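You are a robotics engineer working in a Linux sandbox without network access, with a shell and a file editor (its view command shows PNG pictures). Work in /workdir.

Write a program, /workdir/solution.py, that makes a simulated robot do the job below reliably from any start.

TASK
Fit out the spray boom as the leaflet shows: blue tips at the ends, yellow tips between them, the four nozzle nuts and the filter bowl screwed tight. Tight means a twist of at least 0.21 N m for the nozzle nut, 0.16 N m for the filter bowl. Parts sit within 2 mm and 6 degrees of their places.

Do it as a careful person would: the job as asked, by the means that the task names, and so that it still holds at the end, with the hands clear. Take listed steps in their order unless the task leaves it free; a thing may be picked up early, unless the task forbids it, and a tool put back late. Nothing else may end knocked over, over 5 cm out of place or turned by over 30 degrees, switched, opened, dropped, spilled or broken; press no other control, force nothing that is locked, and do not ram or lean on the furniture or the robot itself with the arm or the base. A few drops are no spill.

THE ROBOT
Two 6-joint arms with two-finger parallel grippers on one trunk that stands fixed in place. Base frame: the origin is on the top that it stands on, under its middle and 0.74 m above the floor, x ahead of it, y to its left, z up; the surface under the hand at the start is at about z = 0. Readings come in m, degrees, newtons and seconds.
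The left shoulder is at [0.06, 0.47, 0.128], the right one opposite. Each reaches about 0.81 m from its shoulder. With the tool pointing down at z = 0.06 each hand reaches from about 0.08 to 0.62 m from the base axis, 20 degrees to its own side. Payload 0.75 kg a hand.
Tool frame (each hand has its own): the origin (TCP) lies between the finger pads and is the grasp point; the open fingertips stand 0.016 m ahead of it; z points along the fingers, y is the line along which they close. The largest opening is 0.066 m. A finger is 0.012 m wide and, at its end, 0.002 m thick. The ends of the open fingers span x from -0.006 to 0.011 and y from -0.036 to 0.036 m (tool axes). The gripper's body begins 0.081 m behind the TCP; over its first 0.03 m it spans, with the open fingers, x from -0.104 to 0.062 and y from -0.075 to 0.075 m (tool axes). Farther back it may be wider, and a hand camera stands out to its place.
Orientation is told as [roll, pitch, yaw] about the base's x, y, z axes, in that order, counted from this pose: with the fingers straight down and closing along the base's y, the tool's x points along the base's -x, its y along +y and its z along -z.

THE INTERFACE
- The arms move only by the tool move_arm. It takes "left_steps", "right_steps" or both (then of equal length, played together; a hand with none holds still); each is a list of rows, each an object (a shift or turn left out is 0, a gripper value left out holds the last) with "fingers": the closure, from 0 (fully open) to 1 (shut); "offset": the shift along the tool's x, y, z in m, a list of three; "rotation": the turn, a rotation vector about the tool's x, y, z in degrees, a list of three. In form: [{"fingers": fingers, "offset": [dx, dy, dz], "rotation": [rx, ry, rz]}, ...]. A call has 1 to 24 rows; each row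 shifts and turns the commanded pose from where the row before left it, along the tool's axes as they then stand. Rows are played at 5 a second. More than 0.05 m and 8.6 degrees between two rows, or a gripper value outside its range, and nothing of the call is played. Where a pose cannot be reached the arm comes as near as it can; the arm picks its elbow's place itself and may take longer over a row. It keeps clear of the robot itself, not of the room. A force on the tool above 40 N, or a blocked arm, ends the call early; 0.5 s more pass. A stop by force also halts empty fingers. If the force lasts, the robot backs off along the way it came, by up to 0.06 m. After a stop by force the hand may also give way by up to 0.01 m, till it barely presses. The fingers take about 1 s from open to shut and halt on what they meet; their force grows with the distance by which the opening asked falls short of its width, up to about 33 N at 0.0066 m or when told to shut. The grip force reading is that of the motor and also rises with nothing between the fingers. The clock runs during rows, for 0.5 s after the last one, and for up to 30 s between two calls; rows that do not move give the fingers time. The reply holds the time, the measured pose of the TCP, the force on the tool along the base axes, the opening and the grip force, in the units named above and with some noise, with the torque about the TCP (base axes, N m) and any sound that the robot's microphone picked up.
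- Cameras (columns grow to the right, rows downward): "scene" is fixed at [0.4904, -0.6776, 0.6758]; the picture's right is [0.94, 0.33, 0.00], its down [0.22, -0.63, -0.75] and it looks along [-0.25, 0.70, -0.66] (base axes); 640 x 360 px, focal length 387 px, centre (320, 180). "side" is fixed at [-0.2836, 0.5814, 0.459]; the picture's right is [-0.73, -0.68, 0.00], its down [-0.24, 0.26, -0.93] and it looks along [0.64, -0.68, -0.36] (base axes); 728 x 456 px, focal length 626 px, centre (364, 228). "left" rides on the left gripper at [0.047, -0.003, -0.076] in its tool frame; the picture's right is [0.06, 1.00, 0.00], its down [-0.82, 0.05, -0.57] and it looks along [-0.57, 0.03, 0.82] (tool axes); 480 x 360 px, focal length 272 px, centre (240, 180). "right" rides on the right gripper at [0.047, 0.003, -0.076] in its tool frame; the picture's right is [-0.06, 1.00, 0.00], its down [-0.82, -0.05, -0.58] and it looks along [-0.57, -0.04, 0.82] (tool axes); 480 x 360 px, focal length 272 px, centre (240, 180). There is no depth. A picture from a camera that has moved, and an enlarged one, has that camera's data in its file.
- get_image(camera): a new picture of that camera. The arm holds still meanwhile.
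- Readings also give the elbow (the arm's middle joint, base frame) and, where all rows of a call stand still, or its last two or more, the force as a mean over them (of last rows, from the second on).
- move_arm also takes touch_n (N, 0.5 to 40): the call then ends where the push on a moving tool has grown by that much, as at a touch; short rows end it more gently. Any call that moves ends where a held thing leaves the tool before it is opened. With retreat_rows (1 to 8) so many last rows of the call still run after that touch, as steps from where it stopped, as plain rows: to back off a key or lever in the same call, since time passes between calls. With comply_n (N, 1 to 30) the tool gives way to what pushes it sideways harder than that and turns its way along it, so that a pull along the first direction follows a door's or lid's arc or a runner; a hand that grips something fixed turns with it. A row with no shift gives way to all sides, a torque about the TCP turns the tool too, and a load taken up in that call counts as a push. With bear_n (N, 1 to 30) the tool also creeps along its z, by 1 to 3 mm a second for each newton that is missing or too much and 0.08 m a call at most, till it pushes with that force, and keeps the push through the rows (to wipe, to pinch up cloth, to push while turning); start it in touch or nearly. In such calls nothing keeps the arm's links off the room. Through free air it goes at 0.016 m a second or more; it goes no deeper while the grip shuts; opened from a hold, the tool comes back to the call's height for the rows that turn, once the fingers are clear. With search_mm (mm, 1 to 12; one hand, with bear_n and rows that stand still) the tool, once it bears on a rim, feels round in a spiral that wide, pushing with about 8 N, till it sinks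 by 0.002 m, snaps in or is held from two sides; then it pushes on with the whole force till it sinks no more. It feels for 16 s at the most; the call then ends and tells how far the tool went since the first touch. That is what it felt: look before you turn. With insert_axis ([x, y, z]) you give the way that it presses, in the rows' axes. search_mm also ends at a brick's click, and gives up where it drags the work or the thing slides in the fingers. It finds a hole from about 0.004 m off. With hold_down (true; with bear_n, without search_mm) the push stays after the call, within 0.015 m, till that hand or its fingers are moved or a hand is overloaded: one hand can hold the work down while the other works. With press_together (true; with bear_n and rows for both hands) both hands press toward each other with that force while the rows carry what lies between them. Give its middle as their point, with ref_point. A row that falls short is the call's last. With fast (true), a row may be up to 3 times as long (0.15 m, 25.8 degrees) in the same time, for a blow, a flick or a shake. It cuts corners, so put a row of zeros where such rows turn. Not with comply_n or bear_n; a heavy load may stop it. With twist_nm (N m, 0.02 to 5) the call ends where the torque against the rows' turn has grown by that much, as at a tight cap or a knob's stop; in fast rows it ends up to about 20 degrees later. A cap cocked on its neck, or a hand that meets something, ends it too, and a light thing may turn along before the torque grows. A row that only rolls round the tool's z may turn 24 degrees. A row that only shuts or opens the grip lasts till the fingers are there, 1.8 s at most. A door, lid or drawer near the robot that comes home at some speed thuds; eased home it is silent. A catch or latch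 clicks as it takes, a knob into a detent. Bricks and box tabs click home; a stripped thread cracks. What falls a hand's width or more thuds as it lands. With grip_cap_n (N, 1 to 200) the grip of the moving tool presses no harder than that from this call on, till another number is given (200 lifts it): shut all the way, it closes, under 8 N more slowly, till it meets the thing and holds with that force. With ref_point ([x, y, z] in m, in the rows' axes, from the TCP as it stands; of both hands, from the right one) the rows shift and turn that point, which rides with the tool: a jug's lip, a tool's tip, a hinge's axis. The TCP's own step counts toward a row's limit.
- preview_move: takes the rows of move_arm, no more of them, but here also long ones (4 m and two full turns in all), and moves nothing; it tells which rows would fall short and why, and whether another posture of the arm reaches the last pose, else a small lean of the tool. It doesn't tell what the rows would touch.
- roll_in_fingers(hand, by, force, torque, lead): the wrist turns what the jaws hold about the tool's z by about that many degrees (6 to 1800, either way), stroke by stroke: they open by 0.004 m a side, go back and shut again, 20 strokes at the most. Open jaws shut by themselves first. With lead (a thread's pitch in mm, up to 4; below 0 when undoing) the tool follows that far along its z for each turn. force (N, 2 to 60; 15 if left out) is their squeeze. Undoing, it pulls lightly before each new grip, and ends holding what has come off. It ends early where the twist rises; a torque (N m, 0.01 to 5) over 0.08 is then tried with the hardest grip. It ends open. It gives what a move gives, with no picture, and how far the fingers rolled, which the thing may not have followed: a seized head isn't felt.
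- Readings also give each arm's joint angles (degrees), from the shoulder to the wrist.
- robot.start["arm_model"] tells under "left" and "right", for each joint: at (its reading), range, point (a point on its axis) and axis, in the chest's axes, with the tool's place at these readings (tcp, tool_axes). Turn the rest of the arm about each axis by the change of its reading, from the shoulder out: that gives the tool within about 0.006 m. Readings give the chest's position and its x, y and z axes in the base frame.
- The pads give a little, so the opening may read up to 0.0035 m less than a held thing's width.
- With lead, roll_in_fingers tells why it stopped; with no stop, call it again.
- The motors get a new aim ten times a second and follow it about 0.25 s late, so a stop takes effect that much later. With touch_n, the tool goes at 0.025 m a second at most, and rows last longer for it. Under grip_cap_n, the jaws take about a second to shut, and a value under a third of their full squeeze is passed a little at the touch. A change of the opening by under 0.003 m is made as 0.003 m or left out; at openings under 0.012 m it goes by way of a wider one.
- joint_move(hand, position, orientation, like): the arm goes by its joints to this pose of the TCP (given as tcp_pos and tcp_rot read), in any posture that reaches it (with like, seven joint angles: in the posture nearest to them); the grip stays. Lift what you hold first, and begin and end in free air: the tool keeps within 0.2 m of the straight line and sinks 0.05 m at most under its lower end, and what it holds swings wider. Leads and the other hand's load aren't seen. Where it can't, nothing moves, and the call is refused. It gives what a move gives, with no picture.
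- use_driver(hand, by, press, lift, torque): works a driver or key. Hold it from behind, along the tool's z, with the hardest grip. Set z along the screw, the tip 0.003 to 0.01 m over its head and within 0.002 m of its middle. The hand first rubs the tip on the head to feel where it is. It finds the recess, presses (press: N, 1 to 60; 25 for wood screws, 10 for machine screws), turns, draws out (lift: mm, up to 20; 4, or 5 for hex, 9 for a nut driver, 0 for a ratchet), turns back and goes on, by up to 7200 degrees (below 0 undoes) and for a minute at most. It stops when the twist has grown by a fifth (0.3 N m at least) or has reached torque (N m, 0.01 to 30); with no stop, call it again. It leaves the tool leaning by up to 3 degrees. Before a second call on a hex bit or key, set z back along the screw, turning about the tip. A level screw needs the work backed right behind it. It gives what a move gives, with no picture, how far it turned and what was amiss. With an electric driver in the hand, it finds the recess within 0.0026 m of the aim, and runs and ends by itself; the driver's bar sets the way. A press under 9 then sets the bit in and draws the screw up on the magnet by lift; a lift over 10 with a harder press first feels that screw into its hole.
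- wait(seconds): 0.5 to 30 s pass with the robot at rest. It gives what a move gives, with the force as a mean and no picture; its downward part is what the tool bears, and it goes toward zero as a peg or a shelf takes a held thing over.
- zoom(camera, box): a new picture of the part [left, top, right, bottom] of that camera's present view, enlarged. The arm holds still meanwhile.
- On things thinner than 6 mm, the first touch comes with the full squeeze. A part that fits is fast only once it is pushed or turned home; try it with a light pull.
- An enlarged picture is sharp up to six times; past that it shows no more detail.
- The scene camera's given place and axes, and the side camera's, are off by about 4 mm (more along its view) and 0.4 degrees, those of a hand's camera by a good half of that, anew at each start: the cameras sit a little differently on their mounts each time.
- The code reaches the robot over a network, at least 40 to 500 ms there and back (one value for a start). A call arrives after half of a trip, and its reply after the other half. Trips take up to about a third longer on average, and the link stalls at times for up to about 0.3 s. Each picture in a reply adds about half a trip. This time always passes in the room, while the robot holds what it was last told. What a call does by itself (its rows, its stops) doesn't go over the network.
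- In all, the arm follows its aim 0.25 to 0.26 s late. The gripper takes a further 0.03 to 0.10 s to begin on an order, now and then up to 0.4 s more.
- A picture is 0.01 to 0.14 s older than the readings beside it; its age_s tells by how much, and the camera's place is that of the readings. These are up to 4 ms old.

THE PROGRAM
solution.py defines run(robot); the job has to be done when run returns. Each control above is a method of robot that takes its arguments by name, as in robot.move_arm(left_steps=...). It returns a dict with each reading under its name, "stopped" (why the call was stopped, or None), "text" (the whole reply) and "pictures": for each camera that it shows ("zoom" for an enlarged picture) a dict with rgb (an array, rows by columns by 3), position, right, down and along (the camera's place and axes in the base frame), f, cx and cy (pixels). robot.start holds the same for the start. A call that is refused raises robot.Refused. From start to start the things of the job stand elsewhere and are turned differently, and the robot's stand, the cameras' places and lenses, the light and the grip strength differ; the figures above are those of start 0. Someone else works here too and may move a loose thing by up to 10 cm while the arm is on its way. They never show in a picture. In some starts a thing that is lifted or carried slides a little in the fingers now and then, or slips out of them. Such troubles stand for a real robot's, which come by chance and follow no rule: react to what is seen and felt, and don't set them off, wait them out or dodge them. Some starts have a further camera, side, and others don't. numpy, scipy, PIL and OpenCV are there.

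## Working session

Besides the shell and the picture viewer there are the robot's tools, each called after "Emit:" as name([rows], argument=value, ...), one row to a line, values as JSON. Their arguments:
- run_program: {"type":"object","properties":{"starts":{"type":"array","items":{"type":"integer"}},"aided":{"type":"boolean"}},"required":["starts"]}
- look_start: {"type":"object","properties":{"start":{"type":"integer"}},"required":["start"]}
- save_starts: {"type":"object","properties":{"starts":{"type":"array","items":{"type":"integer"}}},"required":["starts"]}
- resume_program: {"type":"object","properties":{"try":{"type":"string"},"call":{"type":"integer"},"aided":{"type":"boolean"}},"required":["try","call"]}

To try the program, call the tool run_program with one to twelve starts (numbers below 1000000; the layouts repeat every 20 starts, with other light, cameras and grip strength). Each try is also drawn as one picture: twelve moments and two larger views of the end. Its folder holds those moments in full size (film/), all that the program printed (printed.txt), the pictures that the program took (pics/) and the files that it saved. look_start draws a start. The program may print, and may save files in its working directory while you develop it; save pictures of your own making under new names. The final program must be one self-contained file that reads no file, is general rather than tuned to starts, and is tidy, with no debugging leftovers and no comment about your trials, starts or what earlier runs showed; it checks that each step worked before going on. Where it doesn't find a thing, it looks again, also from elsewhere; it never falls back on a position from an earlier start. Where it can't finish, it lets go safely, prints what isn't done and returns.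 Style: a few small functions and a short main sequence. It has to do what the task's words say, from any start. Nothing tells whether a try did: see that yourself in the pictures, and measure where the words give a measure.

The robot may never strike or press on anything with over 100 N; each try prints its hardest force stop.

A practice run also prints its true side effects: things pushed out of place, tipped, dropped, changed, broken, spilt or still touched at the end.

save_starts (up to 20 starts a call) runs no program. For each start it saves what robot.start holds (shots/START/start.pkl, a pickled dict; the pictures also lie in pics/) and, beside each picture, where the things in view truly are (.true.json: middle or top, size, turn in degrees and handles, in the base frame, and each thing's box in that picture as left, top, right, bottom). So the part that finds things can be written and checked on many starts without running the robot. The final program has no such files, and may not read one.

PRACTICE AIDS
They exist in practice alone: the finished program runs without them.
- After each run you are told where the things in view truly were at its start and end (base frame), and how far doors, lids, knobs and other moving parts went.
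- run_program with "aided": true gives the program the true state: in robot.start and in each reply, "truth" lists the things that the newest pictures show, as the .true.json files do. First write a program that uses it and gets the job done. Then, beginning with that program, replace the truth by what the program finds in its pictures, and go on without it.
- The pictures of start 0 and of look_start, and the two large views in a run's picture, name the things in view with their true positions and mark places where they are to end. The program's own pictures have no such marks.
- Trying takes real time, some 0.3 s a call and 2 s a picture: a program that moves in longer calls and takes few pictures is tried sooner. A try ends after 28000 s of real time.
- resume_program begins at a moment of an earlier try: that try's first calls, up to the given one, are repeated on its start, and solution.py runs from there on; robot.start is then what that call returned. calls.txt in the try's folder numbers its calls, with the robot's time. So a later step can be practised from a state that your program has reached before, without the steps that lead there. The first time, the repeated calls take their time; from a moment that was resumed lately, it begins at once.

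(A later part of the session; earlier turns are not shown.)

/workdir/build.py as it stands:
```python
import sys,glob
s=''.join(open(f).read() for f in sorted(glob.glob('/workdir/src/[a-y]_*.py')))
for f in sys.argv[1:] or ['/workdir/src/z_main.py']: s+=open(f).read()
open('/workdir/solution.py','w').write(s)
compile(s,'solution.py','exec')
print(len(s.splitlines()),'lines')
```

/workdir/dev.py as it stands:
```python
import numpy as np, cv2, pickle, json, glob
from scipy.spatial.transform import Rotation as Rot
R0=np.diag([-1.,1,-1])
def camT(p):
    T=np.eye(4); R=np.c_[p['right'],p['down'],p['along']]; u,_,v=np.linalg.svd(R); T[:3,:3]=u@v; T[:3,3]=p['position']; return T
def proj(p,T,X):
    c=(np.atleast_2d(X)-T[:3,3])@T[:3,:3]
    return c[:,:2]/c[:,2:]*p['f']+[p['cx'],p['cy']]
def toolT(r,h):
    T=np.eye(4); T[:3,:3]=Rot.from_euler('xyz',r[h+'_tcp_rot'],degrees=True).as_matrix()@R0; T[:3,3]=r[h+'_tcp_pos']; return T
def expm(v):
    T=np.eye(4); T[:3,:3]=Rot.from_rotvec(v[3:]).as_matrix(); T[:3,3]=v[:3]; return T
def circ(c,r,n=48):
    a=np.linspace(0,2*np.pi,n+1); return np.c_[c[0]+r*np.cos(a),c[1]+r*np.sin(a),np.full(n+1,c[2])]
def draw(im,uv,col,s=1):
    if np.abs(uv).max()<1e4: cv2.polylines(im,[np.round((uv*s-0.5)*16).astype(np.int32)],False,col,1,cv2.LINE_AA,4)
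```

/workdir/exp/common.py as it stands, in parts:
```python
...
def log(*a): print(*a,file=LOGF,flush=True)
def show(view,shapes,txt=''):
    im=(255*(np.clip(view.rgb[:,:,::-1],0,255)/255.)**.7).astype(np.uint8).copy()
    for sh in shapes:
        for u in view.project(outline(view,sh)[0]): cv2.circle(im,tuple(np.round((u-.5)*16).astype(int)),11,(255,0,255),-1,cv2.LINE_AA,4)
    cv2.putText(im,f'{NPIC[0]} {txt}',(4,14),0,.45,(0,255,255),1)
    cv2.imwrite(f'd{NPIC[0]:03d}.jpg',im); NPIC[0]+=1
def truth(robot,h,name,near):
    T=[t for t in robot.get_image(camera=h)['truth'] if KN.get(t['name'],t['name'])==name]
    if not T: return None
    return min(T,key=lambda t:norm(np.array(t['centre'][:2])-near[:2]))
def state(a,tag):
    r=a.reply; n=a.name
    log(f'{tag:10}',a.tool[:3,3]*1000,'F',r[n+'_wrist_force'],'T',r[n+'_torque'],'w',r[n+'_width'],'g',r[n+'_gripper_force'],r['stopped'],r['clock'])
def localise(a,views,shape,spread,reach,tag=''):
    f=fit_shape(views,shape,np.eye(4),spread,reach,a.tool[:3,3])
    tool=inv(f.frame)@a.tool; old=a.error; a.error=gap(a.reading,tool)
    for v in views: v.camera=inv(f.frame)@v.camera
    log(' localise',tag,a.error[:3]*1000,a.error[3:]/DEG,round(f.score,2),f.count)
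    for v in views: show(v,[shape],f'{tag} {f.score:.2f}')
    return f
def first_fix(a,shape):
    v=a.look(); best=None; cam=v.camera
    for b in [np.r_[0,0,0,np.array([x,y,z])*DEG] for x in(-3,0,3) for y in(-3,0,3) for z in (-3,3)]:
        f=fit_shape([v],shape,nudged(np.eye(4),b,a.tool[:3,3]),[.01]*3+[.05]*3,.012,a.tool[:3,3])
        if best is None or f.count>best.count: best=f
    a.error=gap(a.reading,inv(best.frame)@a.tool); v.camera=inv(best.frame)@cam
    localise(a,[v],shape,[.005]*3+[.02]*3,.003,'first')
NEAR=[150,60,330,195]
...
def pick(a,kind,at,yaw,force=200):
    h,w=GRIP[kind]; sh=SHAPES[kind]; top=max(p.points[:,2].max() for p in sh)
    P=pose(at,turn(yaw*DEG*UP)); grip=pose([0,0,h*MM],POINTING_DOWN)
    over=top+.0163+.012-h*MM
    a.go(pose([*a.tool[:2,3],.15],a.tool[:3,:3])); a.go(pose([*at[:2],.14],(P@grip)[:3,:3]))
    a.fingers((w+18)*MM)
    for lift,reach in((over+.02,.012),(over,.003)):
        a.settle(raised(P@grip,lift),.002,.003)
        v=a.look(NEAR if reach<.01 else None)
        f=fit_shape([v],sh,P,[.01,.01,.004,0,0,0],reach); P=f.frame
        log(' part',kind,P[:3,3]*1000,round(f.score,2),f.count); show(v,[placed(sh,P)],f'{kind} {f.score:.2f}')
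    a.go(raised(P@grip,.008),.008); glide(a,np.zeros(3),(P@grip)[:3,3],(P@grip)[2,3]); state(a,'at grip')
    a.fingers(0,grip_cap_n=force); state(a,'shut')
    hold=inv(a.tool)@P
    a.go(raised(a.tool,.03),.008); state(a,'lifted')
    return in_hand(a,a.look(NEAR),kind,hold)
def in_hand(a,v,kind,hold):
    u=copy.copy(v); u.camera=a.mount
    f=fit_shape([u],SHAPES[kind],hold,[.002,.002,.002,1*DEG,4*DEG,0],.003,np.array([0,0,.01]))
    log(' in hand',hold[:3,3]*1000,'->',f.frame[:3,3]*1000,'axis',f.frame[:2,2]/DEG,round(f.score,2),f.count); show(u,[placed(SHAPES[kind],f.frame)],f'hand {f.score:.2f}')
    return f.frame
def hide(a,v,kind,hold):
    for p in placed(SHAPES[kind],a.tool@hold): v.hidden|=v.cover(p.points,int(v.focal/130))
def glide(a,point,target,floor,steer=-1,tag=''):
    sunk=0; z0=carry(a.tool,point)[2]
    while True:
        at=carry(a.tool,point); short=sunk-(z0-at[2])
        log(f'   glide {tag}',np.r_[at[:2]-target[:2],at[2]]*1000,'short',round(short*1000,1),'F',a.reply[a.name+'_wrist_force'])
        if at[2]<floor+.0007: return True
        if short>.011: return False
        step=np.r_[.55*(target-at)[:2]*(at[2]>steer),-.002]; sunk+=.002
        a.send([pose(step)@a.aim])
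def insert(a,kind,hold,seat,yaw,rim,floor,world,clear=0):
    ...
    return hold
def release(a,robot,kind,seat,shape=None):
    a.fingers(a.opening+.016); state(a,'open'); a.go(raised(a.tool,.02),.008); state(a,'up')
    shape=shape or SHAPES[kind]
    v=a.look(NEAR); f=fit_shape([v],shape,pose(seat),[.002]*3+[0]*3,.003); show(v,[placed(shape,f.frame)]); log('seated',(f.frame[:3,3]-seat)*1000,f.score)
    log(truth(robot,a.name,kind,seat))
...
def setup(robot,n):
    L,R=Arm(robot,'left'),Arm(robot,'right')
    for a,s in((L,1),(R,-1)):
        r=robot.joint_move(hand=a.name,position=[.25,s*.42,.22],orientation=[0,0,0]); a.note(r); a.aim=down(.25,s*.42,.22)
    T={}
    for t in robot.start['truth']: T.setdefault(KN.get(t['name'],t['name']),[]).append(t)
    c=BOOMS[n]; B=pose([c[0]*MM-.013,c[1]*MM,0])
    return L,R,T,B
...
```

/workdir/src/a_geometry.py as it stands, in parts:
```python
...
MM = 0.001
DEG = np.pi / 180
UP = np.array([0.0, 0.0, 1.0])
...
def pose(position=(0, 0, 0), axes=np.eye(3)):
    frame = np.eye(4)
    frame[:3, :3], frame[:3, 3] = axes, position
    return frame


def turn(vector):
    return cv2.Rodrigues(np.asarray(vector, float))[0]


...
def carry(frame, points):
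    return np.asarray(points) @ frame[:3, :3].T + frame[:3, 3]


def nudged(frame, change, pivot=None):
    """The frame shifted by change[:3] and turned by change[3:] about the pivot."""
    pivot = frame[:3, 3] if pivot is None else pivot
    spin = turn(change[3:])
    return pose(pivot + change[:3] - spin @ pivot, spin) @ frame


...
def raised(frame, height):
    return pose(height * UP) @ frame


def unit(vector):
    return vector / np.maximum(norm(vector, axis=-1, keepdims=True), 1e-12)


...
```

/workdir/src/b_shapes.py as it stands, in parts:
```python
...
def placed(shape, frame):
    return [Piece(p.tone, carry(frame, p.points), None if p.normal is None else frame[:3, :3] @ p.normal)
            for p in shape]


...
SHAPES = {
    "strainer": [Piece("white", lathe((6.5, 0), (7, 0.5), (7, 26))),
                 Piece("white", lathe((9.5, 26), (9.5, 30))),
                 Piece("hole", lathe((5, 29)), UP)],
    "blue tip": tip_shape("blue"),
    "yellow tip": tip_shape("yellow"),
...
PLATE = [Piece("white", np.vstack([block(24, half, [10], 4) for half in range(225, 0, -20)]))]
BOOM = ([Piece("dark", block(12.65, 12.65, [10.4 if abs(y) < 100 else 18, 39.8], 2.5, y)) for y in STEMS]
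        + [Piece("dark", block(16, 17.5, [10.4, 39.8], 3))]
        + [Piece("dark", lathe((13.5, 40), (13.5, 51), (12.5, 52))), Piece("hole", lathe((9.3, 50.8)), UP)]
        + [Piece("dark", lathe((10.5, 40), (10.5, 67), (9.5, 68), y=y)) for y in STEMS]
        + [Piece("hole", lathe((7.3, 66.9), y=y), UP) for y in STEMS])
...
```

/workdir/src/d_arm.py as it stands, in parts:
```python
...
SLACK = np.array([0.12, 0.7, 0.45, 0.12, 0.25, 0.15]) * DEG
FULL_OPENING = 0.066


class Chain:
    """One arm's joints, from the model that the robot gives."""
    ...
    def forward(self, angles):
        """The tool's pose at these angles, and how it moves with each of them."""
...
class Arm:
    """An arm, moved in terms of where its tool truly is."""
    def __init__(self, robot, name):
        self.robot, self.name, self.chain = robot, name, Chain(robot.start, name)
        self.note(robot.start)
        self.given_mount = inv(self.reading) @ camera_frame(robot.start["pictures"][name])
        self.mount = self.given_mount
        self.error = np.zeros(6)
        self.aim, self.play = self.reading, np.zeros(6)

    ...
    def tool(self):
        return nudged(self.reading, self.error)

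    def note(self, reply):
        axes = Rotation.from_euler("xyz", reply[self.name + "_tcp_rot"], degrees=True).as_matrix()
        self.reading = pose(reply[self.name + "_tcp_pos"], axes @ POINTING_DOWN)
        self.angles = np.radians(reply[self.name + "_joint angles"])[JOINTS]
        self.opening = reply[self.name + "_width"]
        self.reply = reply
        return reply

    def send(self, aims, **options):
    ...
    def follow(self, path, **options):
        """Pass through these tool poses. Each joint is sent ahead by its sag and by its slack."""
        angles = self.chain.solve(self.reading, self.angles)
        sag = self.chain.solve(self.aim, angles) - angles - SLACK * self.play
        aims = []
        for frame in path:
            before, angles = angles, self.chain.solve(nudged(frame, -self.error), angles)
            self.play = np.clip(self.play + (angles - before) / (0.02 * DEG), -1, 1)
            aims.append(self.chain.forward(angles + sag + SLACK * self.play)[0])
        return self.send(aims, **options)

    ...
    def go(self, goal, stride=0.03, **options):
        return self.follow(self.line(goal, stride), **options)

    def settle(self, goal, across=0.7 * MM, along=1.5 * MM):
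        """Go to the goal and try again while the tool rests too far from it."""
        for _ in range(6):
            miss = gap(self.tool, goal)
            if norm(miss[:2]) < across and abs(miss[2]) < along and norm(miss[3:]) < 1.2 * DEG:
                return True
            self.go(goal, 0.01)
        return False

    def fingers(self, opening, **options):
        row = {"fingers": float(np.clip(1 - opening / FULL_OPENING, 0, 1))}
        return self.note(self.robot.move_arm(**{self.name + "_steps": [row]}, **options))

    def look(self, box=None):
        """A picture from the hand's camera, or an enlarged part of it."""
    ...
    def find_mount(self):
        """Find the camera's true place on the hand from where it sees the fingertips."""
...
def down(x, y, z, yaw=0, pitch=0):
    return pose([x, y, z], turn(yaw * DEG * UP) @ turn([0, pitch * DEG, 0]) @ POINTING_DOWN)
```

```bash
cd /workdir; cat > t1.py <<'E'
from dbg import *
L=pickle.load(open(sorted(glob.glob('runs/*/log.pkl'))[-1],'rb'))
np.set_printoptions(precision=1)
for i,e in enumerate(L):
    g=e[1]; rad=unit(np.r_[g[:2,3]-[.06,-.47],0]); Q=np.array([rad,np.cross(UP,rad),UP])
    tau=-e[4][:3].T@e[5]
    if i%2==0: print(e[0],'pos',Q@(e[7]-g)[:3,3]*1000,'lag',Q@(e[8]-e[7])[:3,3]*1000,'F',Q@e[5],'q',((e[2]-e[3])/DEG)[:5].round(1),'tau',tau[:5])
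E
python3 t1.py
```

```text
down pos [-1.9  1.4 -2.4] lag [0.8 0.2 0.1] F [ 0.8 -0.4  5.8] q [-0.1 -0.   0.   0.1 -0.3] tau [0.1 1.4 1.6 0.1 0.2]
down pos [-2.3  1.1 -6.1] lag [ 1.3  0.5 -0.2] F [ 0.5 -0.4  5.1] q [ 0.   0.1 -0.   0.1 -0.4] tau [0.1 1.2 1.3 0.1 0.1]
down pos [ -2.7   1.  -10.6] lag [1.7 0.5 0.3] F [ 0.1 -0.2  5.1] q [ 0.   0.1 -0.1  0.1 -0.2] tau [0.  1.1 1.2 0.  0. ]
down pos [ -1.7   1.5 -14.2] lag [ 0.7  0.  -0.1] F [ 1.9 -1.   5.4] q [-0.1 -0.   0.1  0.1 -0.3] tau [0.2 1.4 1.9 0.1 0.4]
down pos [ -1.6   1.2 -17.8] lag [ 0.6  0.3 -0.5] F [ 0.5 -0.8  5.4] q [-0.   0.   0.1  0.2 -0.4] tau [0.2 1.2 1.3 0.1 0.1]
down pos [ -1.8   1.5 -22.1] lag [ 0.8  0.1 -0.2] F [1.  0.3 5.8] q [-0.1 -0.   0.1  0.2 -0.4] tau [-0.1  1.4  1.6 -0.   0.2]
down pos [ -1.4   1.4 -24.2] lag [ 0.3  0.2 -2.1] F [-1.3  1.3 11.9] q [-0.   0.3  0.2  0.1 -0.8] tau [-0.3  2.5  1.9 -0.2 -0.3]
side pos [ -1.2   1.3 -24.5] lag [-1.4  0.3 -3.8] F [-0.7  0.4 21.3] q [ 0.   0.5  0.5  0.1 -1. ] tau [-0.1  4.7  4.1 -0.1 -0.1]
side pos [ -1.4   1.3 -24.4] lag [-4.2  0.3 -3.9] F [ 4.6 -0.1 15.6] q [ 0.   0.3  0.8  0.1 -0.6] tau [0.  4.  5.2 0.  0.9]
side pos [ -1.4   1.3 -24.3] lag [-7.1  0.3 -4. ] F [11.2 -1.9  8.9] q [0.  0.2 0.9 0.1 0. ] tau [0.4 3.2 6.6 0.3 2.3]
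side pos [ -1.7   1.5 -24.3] lag [-6.8  0.  -4. ] F [ 6.2 -1.1 12.9] q [-0.1  0.4  0.7  0.1  0.3] tau [0.3 3.6 5.3 0.1 1.3]
side pos [ -1.3   1.6 -24.3] lag [-4.2 -0.  -4. ] F [-3.8 -0.4 16.4] q [-0.1  0.8  0.2  0.2  0.3] tau [ 0.1  3.2  1.9  0.  -0.7]
side pos [ -0.6   1.5 -24.3] lag [-2.  0. -4.] F [-8.5 -0.1 21.9] q [ 0.   1.   0.1 -0.  -0.1] tau [ 0.   3.9  1.   0.  -1.6]
side pos [ -0.4   1.6 -24.4] lag [-0.6  1.5 -3.9] F [-10.2  -2.   20.7] q [ 0.4  1.   0.   0.1 -0.4] tau [ 0.4  3.5  0.   0.3 -2. ]
side pos [ -0.2   1.6 -24.4] lag [-0.8  4.5 -3.9] F [-11.7  -5.7  25.8] q [ 0.9  0.9  0.1  0.4 -0.5] tau [ 1.3  4.4  0.5  0.8 -2.3]
side pos [ -0.2   1.6 -24.4] lag [-0.8  1.5 -3.9] F [-9.1 -2.5 20. ] q [ 0.1  0.9  0.1  0.4 -0.5] tau [ 0.5  3.4  0.3  0.3 -1.8]
side pos [ -0.2   1.5 -24.4] lag [-0.9 -1.4 -3.9] F [-11.8   0.7  25. ] q [-0.4  0.9  0.1  0.1 -0.5] tau [-0.2  4.3  0.3 -0.1 -2.3]
side pos [ -0.2   1.4 -24.4] lag [-0.9 -4.3 -3.9] F [-10.4   3.7  24.3] q [-1.   0.9  0.1 -0.2 -0.6] tau [-0.8  4.3  0.7 -0.5 -2. ]
side pos [ -0.2   1.4 -24.4] lag [-0.9 -1.3 -3.9] F [-10.4  -0.6  25.9] q [-0.2  0.9  0.1 -0.2 -0.6] tau [ 0.1  4.6  1.   0.1 -2. ]
up pos [ -0.1   1.5 -24.4] lag [-1.   0.1 -1.9] F [-6.9 -1.5 15.2] q [ 0.   0.4  0.1 -0.  -0.1] tau [ 0.3  2.6  0.2  0.2 -1.4]
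up pos [ -2.    1.6 -24.2] lag [1.  0.  1.9] F [-0.3 -0.9 -1.6] q [ 0.  -0.3 -0.2 -0.   0.3] tau [ 0.2 -0.4 -0.5  0.1 -0.1]
up pos [ -6.2   1.5 -23.6] lag [5.1 0.  5.3] F [ 0.3 -0.6 -7.7] q [ 0.  -0.9 -0.5 -0.   0.1] tau [ 0.1 -1.6 -1.4  0.1  0.1]
up pos [ -6.6   1.7 -20.7] lag [ 5.6 -0.2  6.4] F [ 0.6 -0.2 -7.9] q [-0.  -1.  -0.7 -0.   0.3] tau [ 0.  -1.6 -1.4  0.   0.2]
up pos [ -7.2   1.8 -15.6] lag [ 6.2 -0.3  5.3] F [ 1.1 -0.2 -8.3] q [-0.1 -0.6 -0.7 -0.   0.1] tau [ 0.  -1.7 -1.3  0.   0.2]
up pos [ -7.2   2.1 -12.5] lag [ 6.2 -0.6  6.2] F [ 0.6  0.1 -9.1] q [-0.1 -0.8 -0.8 -0.   0.3] tau [-0.  -1.9 -1.7 -0.   0.2]
up pos [-6.8  2.2 -8.7] lag [ 5.8 -0.7  6.4] F [-0.3 -0.9 -8.1] q [-0.1 -0.9 -0.7 -0.1  0.2] tau [ 0.2 -1.8 -1.9  0.1 -0. ]
up pos [-7.4  2.2 -4.7] lag [ 6.4 -0.6  6.4] F [ 0.2  0.2 -8.5] q [-0.2 -0.7 -0.9 -0.   0.3] tau [-0.  -1.8 -1.8 -0.   0.1]
down pos [ 0.  -0.4 -3.4] lag [ 0.3 -0.7 -1.2] F [0.6 0.1 5.6] q [-0.3  0.   0.3  0.1 -0.7] tau [-0.   1.1  1.5 -0.   0.1]
down pos [-0.7 -0.4 -8.7] lag [ 1.  -0.6  0.1] F [0.6 1.1 6.1] q [-0.2 -0.1  0.   0.1 -0.3] tau [-0.2  1.2  1.6 -0.2  0.1]
down pos [ -0.2  -0.6 -11.9] lag [ 0.6 -0.5 -0.7] F [0.4 1.  4.9] q [-0.2 -0.   0.2  0.1 -0.6] tau [-0.2  1.   1.2 -0.2  0.1]
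down pos [  0.   -0.4 -16.3] lag [ 0.3 -0.7 -0.3] F [ 0.5 -0.3  4.7] q [-0.3 -0.1  0.2  0.1 -0.4] tau [0.1 1.  1.2 0.  0.1]
down pos [ -0.3  -0.4 -20. ] lag [ 0.7 -0.7 -0.6] F [0.7 0.7 5.6] q [-0.2 -0.   0.2  0.1 -0.5] tau [-0.1  1.1  1.5 -0.1  0.1]
down pos [ -0.3  -0.5 -23.6] lag [ 0.6 -0.5 -1. ] F [-0.7  0.5 11.9] q [-0.2  0.1  0.2  0.1 -0.6] tau [-0.1  2.2  2.1 -0.1 -0.2]
down pos [ -0.1  -0.2 -23.9] lag [ 0.5 -0.9 -4.7] F [-10.8  -0.6  35.1] q [-0.3  0.9  0.5  0.  -1.6] tau [ 0.1  5.5  2.7  0.1 -2.1]
side pos [ -0.2  -0.1 -23.9] lag [-2.5 -0.9 -4.7] F [-1.9 -0.1 30.9] q [-0.2  0.5  0.8 -0.1 -1.3] tau [ 0.   5.7  5.6 -0.  -0.3]
side pos [ -0.4  -0.3 -23.8] lag [-5.2 -0.7 -4.8] F [ 1.3 -0.9 30.7] q [-0.2  0.4  1.  -0.  -0.8] tau [0.2 6.  7.  0.1 0.3]
side pos [ -0.6  -0.6 -23.7] lag [-8.  -0.5 -4.9] F [ 6.3 -0.5 22.8] q [-0.1  0.2  1.1 -0.1 -0.2] tau [0.1 5.1 7.4 0.  1.4]
side pos [ -0.6  -0.6 -23.8] lag [-5.  -0.5 -4.8] F [-3.7 -1.2 26.7] q [-0.1  0.8  0.6 -0.1 -0.3] tau [ 0.2  4.7  4.1  0.2 -0.6]
side pos [ -0.5  -0.5 -23.8] lag [-2.1 -0.6 -4.8] F [-11.4   0.3  27.8] q [-0.1  1.1  0.3 -0.1 -0.7] tau [-0.   4.1  1.1 -0.  -2.2]
side pos [ -0.4  -0.5 -23.6] lag [ 0.7 -0.6 -5. ] F [-5.2 -0.6  2.6] q [-0.   1.6 -0.1 -0.2 -0.9] tau [ 0.1 -0.1 -1.6  0.1 -1. ]
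side pos [ -0.4  -0.3 -23.6] lag [ 0.7  2.2 -5. ] F [-8.3 -4.7  4.3] q [ 0.7  1.6 -0.1 -0.  -0.9] tau [ 0.9 -0.1 -2.5  0.6 -1.6]
side pos [  0.    1.6 -23.6] lag [ 0.3  0.4 -5. ] F [-7.9 -1.7  3. ] q [ 0.   1.5  0.   0.1 -1. ] tau [ 0.3 -0.3 -2.7  0.2 -1.6]
side pos [  0.2   0.9 -23.6] lag [ 0.2 -2.  -5. ] F [-5.   2.2  2.5] q [-0.4  1.5  0.  -0.2 -1. ] tau [-0.4 -0.1 -1.6 -0.3 -1. ]
side pos [  0.2  -0.5 -23.6] lag [ 0.1 -3.6 -5. ] F [-6.   3.9  3.6] q [-0.7  1.5  0.  -0.6 -1. ] tau [-0.7  0.  -1.8 -0.5 -1.2]
side pos [  0.3  -1.5 -23.7] lag [ 0.  -2.6 -4.9] F [-5.6  0.9  2.2] q [-0.3  1.4  0.1 -0.6 -0.9] tau [-0.2 -0.2 -1.9 -0.1 -1.1]
side pos [  0.5  -1.3 -23.7] lag [-0.1  0.2 -4.9] F [-3.5 -2.1  3.1] q [ 0.2  1.4  0.1 -0.2 -0.9] tau [ 0.4  0.2 -0.8  0.3 -0.7]
up pos [ -1.5  -0.5 -23.3] lag [ 1.9 -0.5 -1.3] F [ 1.5 -1.  -8.8] q [-0.   0.6 -0.2 -0.2 -0.5] tau [ 0.2 -1.5 -1.2  0.1  0.3]
up pos [ -1.7  -0.6 -18.7] lag [ 2.  -0.5 -1.9] F [ 1.9 -1.3 -8.7] q [ 0.   0.8 -0.2 -0.2 -0.7] tau [ 0.3 -1.5 -1.1  0.2  0.4]
up pos [ -1.6  -0.5 -15.3] lag [ 2.  -0.6 -1.3] F [ 1.8 -0.6 -7.9] q [ 0.1  0.7 -0.2 -0.3 -0.4] tau [ 0.1 -1.3 -1.   0.1  0.4]
up pos [ -2.1  -0.4 -11.2] lag [ 2.5 -0.7 -1.4] F [ 0.2  0.7 -8.1] q [-0.   0.7 -0.2 -0.2 -0.6] tau [-0.1 -1.5 -1.7 -0.1  0. ]
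up pos [-3.  -0.2 -7.1] lag [ 3.3 -0.8 -1.5] F [ 1.7 -0.1 -7.2] q [-0.1  0.9 -0.4 -0.2 -0.7] tau [ 0.  -1.2 -1.   0.   0.3]
up pos [-2.5 -0.5 -3. ] lag [ 2.9 -0.6 -1.6] F [ 1.4  0.3 -7.8] q [ 0.   0.8 -0.3 -0.2 -0.7] tau [-0.1 -1.4 -1.2 -0.   0.3]
up pos [-2.6 -0.3  0.7] lag [ 2.9 -0.7 -1.3] F [ 1.1  0.4 -8.4] q [-0.   0.7 -0.3 -0.2 -0.6] tau [-0.1 -1.5 -1.5 -0.1  0.2]
down pos [ 1.2 -0.6 -1.3] lag [-2.  -0.6 -8.2] F [ 1.5 -0.3  4.1] q [-0.4  0.4  1.   0.8 -1.1] tau [0.1 2.1 1.6 0.1 0.3]
down pos [ 1.1 -1.2 -5.5] lag [-1.9 -0.  -8. ] F [1.1 0.5 4. ] q [-0.3  0.4  1.   0.8 -1.2] tau [-0.3  2.1  1.4 -0.1  0.2]
down pos [ 0.8 -1.6 -9. ] lag [-1.7  0.4 -8.5] F [1.5 0.3 4.2] q [-0.2  0.5  1.   0.8 -1.3] tau [-0.2  2.2  1.6 -0.1  0.3]
down pos [  0.6  -1.5 -10.8] lag [ -1.5   0.3 -10.7] F [ 5.2 -0.5 11.3] q [-0.2  0.7  0.9  0.7 -1.4] tau [0.3 6.1 4.8 0.1 1. ]
down pos [  0.8  -1.4 -10.9] lag [ -1.7   0.2 -14.6] F [ 2.1 -0.1 16.4] q [-0.2  1.2  0.8  0.7 -1.5] tau [0.  8.3 5.2 0.  0.4]
down pos [  1.2  -1.4 -11.1] lag [ -2.    0.2 -18.4] F [-1.3  0.7 18.9] q [-0.2  1.6  0.9  0.7 -1.8] tau [-0.3  9.2  4.8 -0.1 -0.3]
down pos [  1.7  -1.2 -11.2] lag [ -2.6  -0.  -22.3] F [-5.3 -0.  23.9] q [-0.3  1.9  1.2  0.7 -2.3] tau [ 0.  11.2  4.9  0.  -1. ]
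side pos [  1.3  -1.4 -11.2] lag [ -5.1   0.2 -22.3] F [-0.3 -0.1 21.8] q [-0.2  1.9  1.3  0.7 -1.7] tau [ 0.1 10.7  6.   0.   0. ]
side pos [  0.8  -1.4 -11.1] lag [ -7.7   0.2 -22.4] F [ 6.4  0.6 19.5] q [-0.2  1.8  1.5  0.7 -1.3] tau [-0.3 10.2  7.5 -0.1  1.4]
side pos [  0.2  -1.8 -11.1] lag [-10.1   0.6 -22.4] F [10.2  0.6 17.8] q [-0.2  1.7  1.8  0.8 -0.9] tau [-0.3  9.7  8.3 -0.1  2.2]
side pos [  0.3  -1.8 -11.1] lag [ -7.2   0.6 -22.4] F [-7.6  0.6 15.8] q [-0.2  2.1  0.9  0.7 -0.6] tau [-0.3  7.   2.  -0.1 -1.4]
side pos [  0.9  -1.5 -11.2] lag [ -4.7   0.3 -22.3] F [-12.6   0.6  17.2] q [-0.2  2.3  0.6  0.7 -0.8] tau [-0.3  7.2  0.8 -0.1 -2.4]
side pos [  1.5  -1.4 -11.2] lag [ -2.3   0.2 -22.3] F [-18.4   0.4  19.8] q [-0.3  2.3  0.5  0.7 -1.4] tau [-0.2  7.9 -0.3 -0.1 -3.6]
side pos [  1.7  -1.4 -11.2] lag [ -2.5   3.2 -22.3] F [-15.5  -0.3  19.2] q [ 0.1  2.3  0.6  0.7 -1.5] tau [ 0.2  7.9  0.4  0.1 -3. ]
side pos [  1.9  -1.3 -11.2] lag [ -2.7   3.1 -22.3] F [-7.6  0.1 20.1] q [ 0.1  2.3  0.6  0.7 -1.5] tau [-0.   9.1  3.2 -0.  -1.5]
side pos [  2.   -1.4 -11.2] lag [ -2.9   0.2 -22.3] F [-12.8  -0.2  21. ] q [-0.3  2.2  0.7  0.7 -1.5] tau [ 0.1  9.1  1.8  0.  -2.5]
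side pos [  2.3  -1.2 -11.2] lag [ -3.1  -3.  -22.3] F [-18.1   1.5  21. ] q [-0.6  2.3  0.6  0.7 -1.4] tau [-0.7  8.6  0.1 -0.3 -3.5]
side pos [  2.4  -1.3 -11.2] lag [ -3.2  -3.  -22.3] F [-6.2  1.3 23.1] q [-0.6  2.2  0.7  0.7 -1.4] tau [-0.6 10.8  4.5 -0.2 -1.2]
side pos [  2.5  -1.3 -11.2] lag [ -3.4   0.1 -22.3] F [-8.3  0.2 22.2] q [-0.2  2.2  0.7  0.7 -1.4] tau [-0.1 10.1  3.6 -0.  -1.6]
up pos [  2.4  -1.3 -11.1] lag [ -3.3   0.1 -18.4] F [-10.9   1.1  15.3] q [-0.2  1.9  0.5  0.7 -0.9] tau [-0.5  6.5  0.8 -0.2 -2.1]
up pos [  2.2  -1.4 -11. ] lag [ -3.1   0.2 -14.5] F [-11.    0.2   8.6] q [-0.2  1.4  0.5  0.7 -0.6] tau [-0.1  3.2 -1.1 -0.  -2.2]
up pos [  2.   -1.5 -10.9] lag [ -2.9   0.3 -10.6] F [-8.2  1.   6.3] q [-0.2  1.   0.4  0.7 -0.3] tau [-0.5  2.3 -0.8 -0.2 -1.6]
up pos [  0.4  -1.7 -10.7] lag [-1.3  0.5 -6.8] F [-8.9 -0.7  2. ] q [-0.2  0.7  0.2  0.7 -0.3] tau [ 0.4  0.1 -2.3  0.1 -1.8]
up pos [ -2.   -1.7 -10.9] lag [ 1.2  0.5 -2.6] F [-5.6 -0.1 -1. ] q [-0.2  0.3  0.   0.7 -0.5] tau [ 0.1 -1.  -2.   0.  -1.1]
up pos [ -3.4  -1.6 -10. ] lag [2.5 0.4 0.5] F [-9.8 -0.4 -2.3] q [-0.2  0.  -0.1  0.7 -0.5] tau [ 0.2 -2.1 -3.7  0.1 -1.9]
up pos [-3.4 -1.8 -8.6] lag [2.5 0.6 3.1] F [-1.8 -0.7 -3.6] q [-0.2 -0.3 -0.1  0.7 -0.4] tau [ 0.3 -1.9 -1.5  0.1 -0.3]
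```

```bash
cd /workdir && python3 - <<'E'
s=open('src/d_arm.py').read()
s=s.replace('FULL_OPENING = 0.066\n','STIFFNESS = 370\nFULL_OPENING = 0.066\n')
i=s.index('    def settle'); j=s.index('    def fingers')
s=s[:i]+'''    def sink(self, point, target, force, steer_above=-1.0):
        """Sink in small steps till a point of the tool is at the target or the tool pushes with that force.

        Sinking keeps the joints sliding, so the point can be steered finely. What a step falls
        short by is turned into a straight downward push. Returns the push, which stays on.
        """
        slopes = self.chain.forward(self.angles)[1]
        give = slopes @ slopes[2] / STIFFNESS
        stride, lean = min(2 * MM, 4 * give[2]), give / give[2] - np.r_[UP, 0, 0, 0]
        at, push, short, forces = carry(self.tool, point), 0, 0, [self.force]
        while at[2] > target[2] + stride / 3 and push < force and self.force < 34:
            step = np.r_[0.55 * (target - at)[:2] * (at[2] > steer_above), -stride, 0, 0, 0] - short * lean
            self.send([nudged(self.aim, step)])
            before, at = at, carry(self.tool, point)
            short = stride - (before - at)[2]
            self.bend += short * give / give[2]
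            push = self.force - min(np.median(forces[:4]), 9)
            forces.append(self.force)
            log('   sink',np.r_[at[:2]-target[:2],at[2]]*1000,'bend',round(self.bend[2]*1000,1),round(self.bend[2]/give[2],1),'F',self.reply[self.name+'_wrist_force'],'tilt',self.tool[:2,2]/DEG)
        return push

    def unload(self):
        self.send([nudged(self.aim, self.bend * share) for share in (0.5, 1)])
        self.bend = np.zeros(6)

'''+s[j:]
s=s.replace("self.aim, self.play = self.reading, np.zeros(6)","self.aim, self.play, self.bend = self.reading, np.zeros(6), np.zeros(6)")
s=s.replace('''        self.opening = reply[self.name + "_width"]
''','''        self.opening, self.force = reply[self.name + "_width"], reply[self.name + "_wrist_force"][2]
        self.twist = reply[self.name + "_torque"][2]
''')
s=s.replace("        aims = []\n        for frame in path:","        aims, self.bend = [], np.zeros(6)\n        for frame in path:")
open('src/d_arm.py','w').write(s)
s=open('exp/common.py').read()
i=s.index('def glide'); j=s.index('def release')
s=s[:i]+'''def insert(a,kind,hold,seat,yaw,rim,floor,world,force,clear=0):
    S=pose(seat,turn(yaw*DEG*UP)); goal=lambda z:raised(S,z-seat[2])@inv(hold); top=max(rim,clear); at=lambda z:np.r_[seat[:2],z]
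    a.go(pose([*a.tool[:2,3],.155],a.tool[:3,:3])); a.go(goal(top+.04)); a.go(goal(top+.03),.01)
    v=a.look(); hide(a,v,kind,hold); localise(a,[v],world,[.005]*3+[.02]*3,.008,'wide')
    a.go(goal(top+.015),.01)
    a.sink(hold[:3,3],at(top+.009),6)
    v=a.look(); z=a.look(NEAR); hold=in_hand(a,z,kind,hold); hide(a,v,kind,hold); hide(a,z,kind,hold)
    localise(a,[v,z],world,[.002]*3+[.01]*3,.002,'near'); log('  axis',(a.tool@hold)[:2,2]/DEG)
    ok=a.sink(hold[:3,3],at(floor),force,rim-.001); state(a,f'in {ok:.1f}')
    in_hand(a,a.look(NEAR),kind,hold)
    return hold
class Counting:
    def __init__(s,r): s.r=r; s.n=0; s.start=r.start; s.Refused=r.Refused
    def __getattr__(s,k):
        def f(**kw): s.n+=1; return getattr(s.r,k)(**kw)
        return f
def ckpt(robot,arms,**kw):
    d=[{k:(v.__dict__ if k=='chain' else v) for k,v in a.__dict__.items() if k not in('robot','reply')} for a in arms]
    pickle.dump((d,kw),open(f'ck{robot.n}.pkl','wb')); log('CHECKPOINT',robot.n)
def restore(robot):
    import base64
    d,kw=pickle.loads(base64.b64decode(STATE)); arms=[]
    for x in d:
        a=Arm.__new__(Arm); a.__dict__.update(x); a.chain=Chain.__new__(Chain); a.chain.__dict__.update(x['chain']); a.robot=robot; arms.append(a)
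    return arms,kw
'''+s[j:]
s=s.replace("glide(a,np.zeros(3),(P@grip)[:3,3],(P@grip)[2,3])","a.sink(np.zeros(3),(P@grip)[:3,3],6)")
s=s.replace("a.settle(raised(P@grip,lift),.002,.003)","a.go(raised(P@grip,lift),.015)")
s=s.replace("    a.fingers(a.opening+.016); state(a,'open')","    a.unload(); state(a,'unloaded'); a.fingers(a.opening+.016); state(a,'open')")
open('exp/common.py','w').write(s)
s=open('build.py').read()
s=s.replace("for f in sys.argv[1:] or ['/workdir/src/z_main.py']: s+=open(f).read()","""import base64
for f in sys.argv[1:] or ['/workdir/src/z_main.py']:
    s+='STATE=%r\\n'%base64.b64encode(open(f,'rb').read()) if f.endswith('.pkl') else open(f).read()""")
open('build.py','w').write(s)
E
cat > exp/e3.py <<'E'
def push_home(a,seat,top,high,opening):
    tip=np.array([3.75,0,16.3])*MM
    a.fingers(opening); a.go(down(*seat[:2],high+.008)@pose(-tip),.008)
    p=a.sink(tip,np.r_[seat[:2],top-.003],28,high+.001); state(a,f'pushed {p:.1f}'); show(a.look(NEAR),[]); a.unload(); a.go(raised(a.tool,.02),.008)
def run(robot):
    robot=Counting(robot)
    L,R,T,B=setup(robot,7); a=R
    world=placed(BOOM,B); at=lambda y,z:carry(B,[0,y*MM,z*MM])
    log('mount',a.find_mount(),(a.mount-a.given_mount)[:3,3]*1000); a.fingers(.066)
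    a.go(down(B[0,3],B[1,3]-.06,.17)); first_fix(a,placed(PLATE,B)+world)
    hold=pick(a,'strainer',np.array([.287,-.176,0]),0)
    insert(a,'strainer',hold,at(-60,43),0,.068,.058,world,8); high=(a.tool@hold)[2,3]+.03; release(a,robot,'strainer',at(-60,high*1000-30),SHAPES['strainer'][1:])
    push_home(a,at(-60,43),.073,high,.0125); log(truth(robot,a.name,'strainer',at(-60,57)))
    world=world+placed(SHAPES['strainer'][1:],pose(at(-60,43)))
    hold=pick(a,'yellow tip',np.array([.299,-.273,.006]),0)
    insert(a,'yellow tip',hold,at(-60,69),0,.073,.066,world,22); release(a,robot,'yellow tip',at(-60,69),SHAPES['yellow tip'][1:])
    world=world+placed(SHAPES['yellow tip'][1:],pose(at(-60,69)))
    hold=pick(a,'filter',np.array([.234,-.062,0]),0)
    insert(a,'filter',hold,at(0,44),0,.052,.040,world,18); release(a,robot,'filter',at(0,44))
    world=world+placed(SHAPES['filter'],pose(at(0,44)))
    hold=pick(a,'nut',np.array([.32,-.021,0]),0)
    hold=insert(a,'nut',hold,at(-60,58),0,.070,.055,world,5,.088)
    log(truth(robot,a.name,'nut',at(-60,57)))
    ckpt(robot,[L,R],hold=hold,B=B)
E
python3 build.py exp/common.py exp/e3.py
```

```text
584 lines
```

Emit:
run_program(starts=[7], aided=true)

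```text
start 7: the program ran to its end; ended at 191 s after 215 calls; force stops 0; side effects: nb cap3 is still touched; picture: runs/020_start7/film.png
truly, at the start (base frame, m): tip strainer middle [0.32, -0.128, 0.015], turned -46.0 degrees; blue spray tip middle [0.318, -0.367, 0.016], turned -79.0 degrees; tip strainer middle [0.287, -0.176, 0.015], turned 55.0 degrees; yellow spray tip middle [0.299, -0.273, 0.016], turned -79.0 degrees; tip strainer middle [0.148, 0.203, 0.015], turned -116.0 degrees; yellow spray tip middle [0.352, -0.312, 0.016], turned -77.0 degrees; tip strainer middle [0.307, 0.257, 0.015], turned 50.0 degrees; blue spray tip middle [0.342, -0.265, 0.016], turned -81.0 degrees; line filter middle [0.234, -0.062, 0.021], turned -111.0 degrees; nozzle nut middle [0.44, 0.13, 0.01], turned 53.0 degrees; nozzle nut middle [0.335, 0.143, 0.01], turned -166.0 degrees; nozzle nut middle [0.349, 0.088, 0.01], turned -75.0 degrees; nozzle nut middle [0.32, -0.021, 0.01], turned -107.0 degrees; filter bowl middle [0.264, -0.118, 0.025], turned -59.0 degrees; strainer board middle [0.26, 0.09, 0.007], turned -90.0 degrees; leaflet middle [0.514, -0.222, 0.133], turned -88.0 degrees
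truly, at the end (base frame, m): tip strainer middle [0.32, -0.128, 0.015], turned -46.0 degrees; blue spray tip middle [0.318, -0.367, 0.016], turned -79.0 degrees; tip strainer middle [0.156, -0.159, 0.058], turned 56.0 degrees; yellow spray tip middle [0.155, -0.16, 0.078], turned -78.0 degrees; tip strainer middle [0.148, 0.203, 0.015], turned -116.0 degrees; yellow spray tip middle [0.352, -0.312, 0.016], turned -77.0 degrees; tip strainer middle [0.307, 0.257, 0.015], turned 50.0 degrees; blue spray tip middle [0.342, -0.265, 0.016], turned -81.0 degrees; line filter middle [0.155, -0.099, 0.065], turned -110.0 degrees; nozzle nut middle [0.44, 0.13, 0.01], turned 53.0 degrees; nozzle nut middle [0.335, 0.143, 0.01], turned -166.0 degrees; nozzle nut middle [0.349, 0.088, 0.01], turned -75.0 degrees; nozzle nut middle [0.155, -0.16, 0.075], turned -106.0 degrees; filter bowl middle [0.279, -0.043, 0.025], turned -58.0 degrees; spray boom middle [0.17, -0.1, 0.039], turned -90.0 degrees; red spray tip middle [0.309, -0.32, 0.016], turned -78.0 degrees
```

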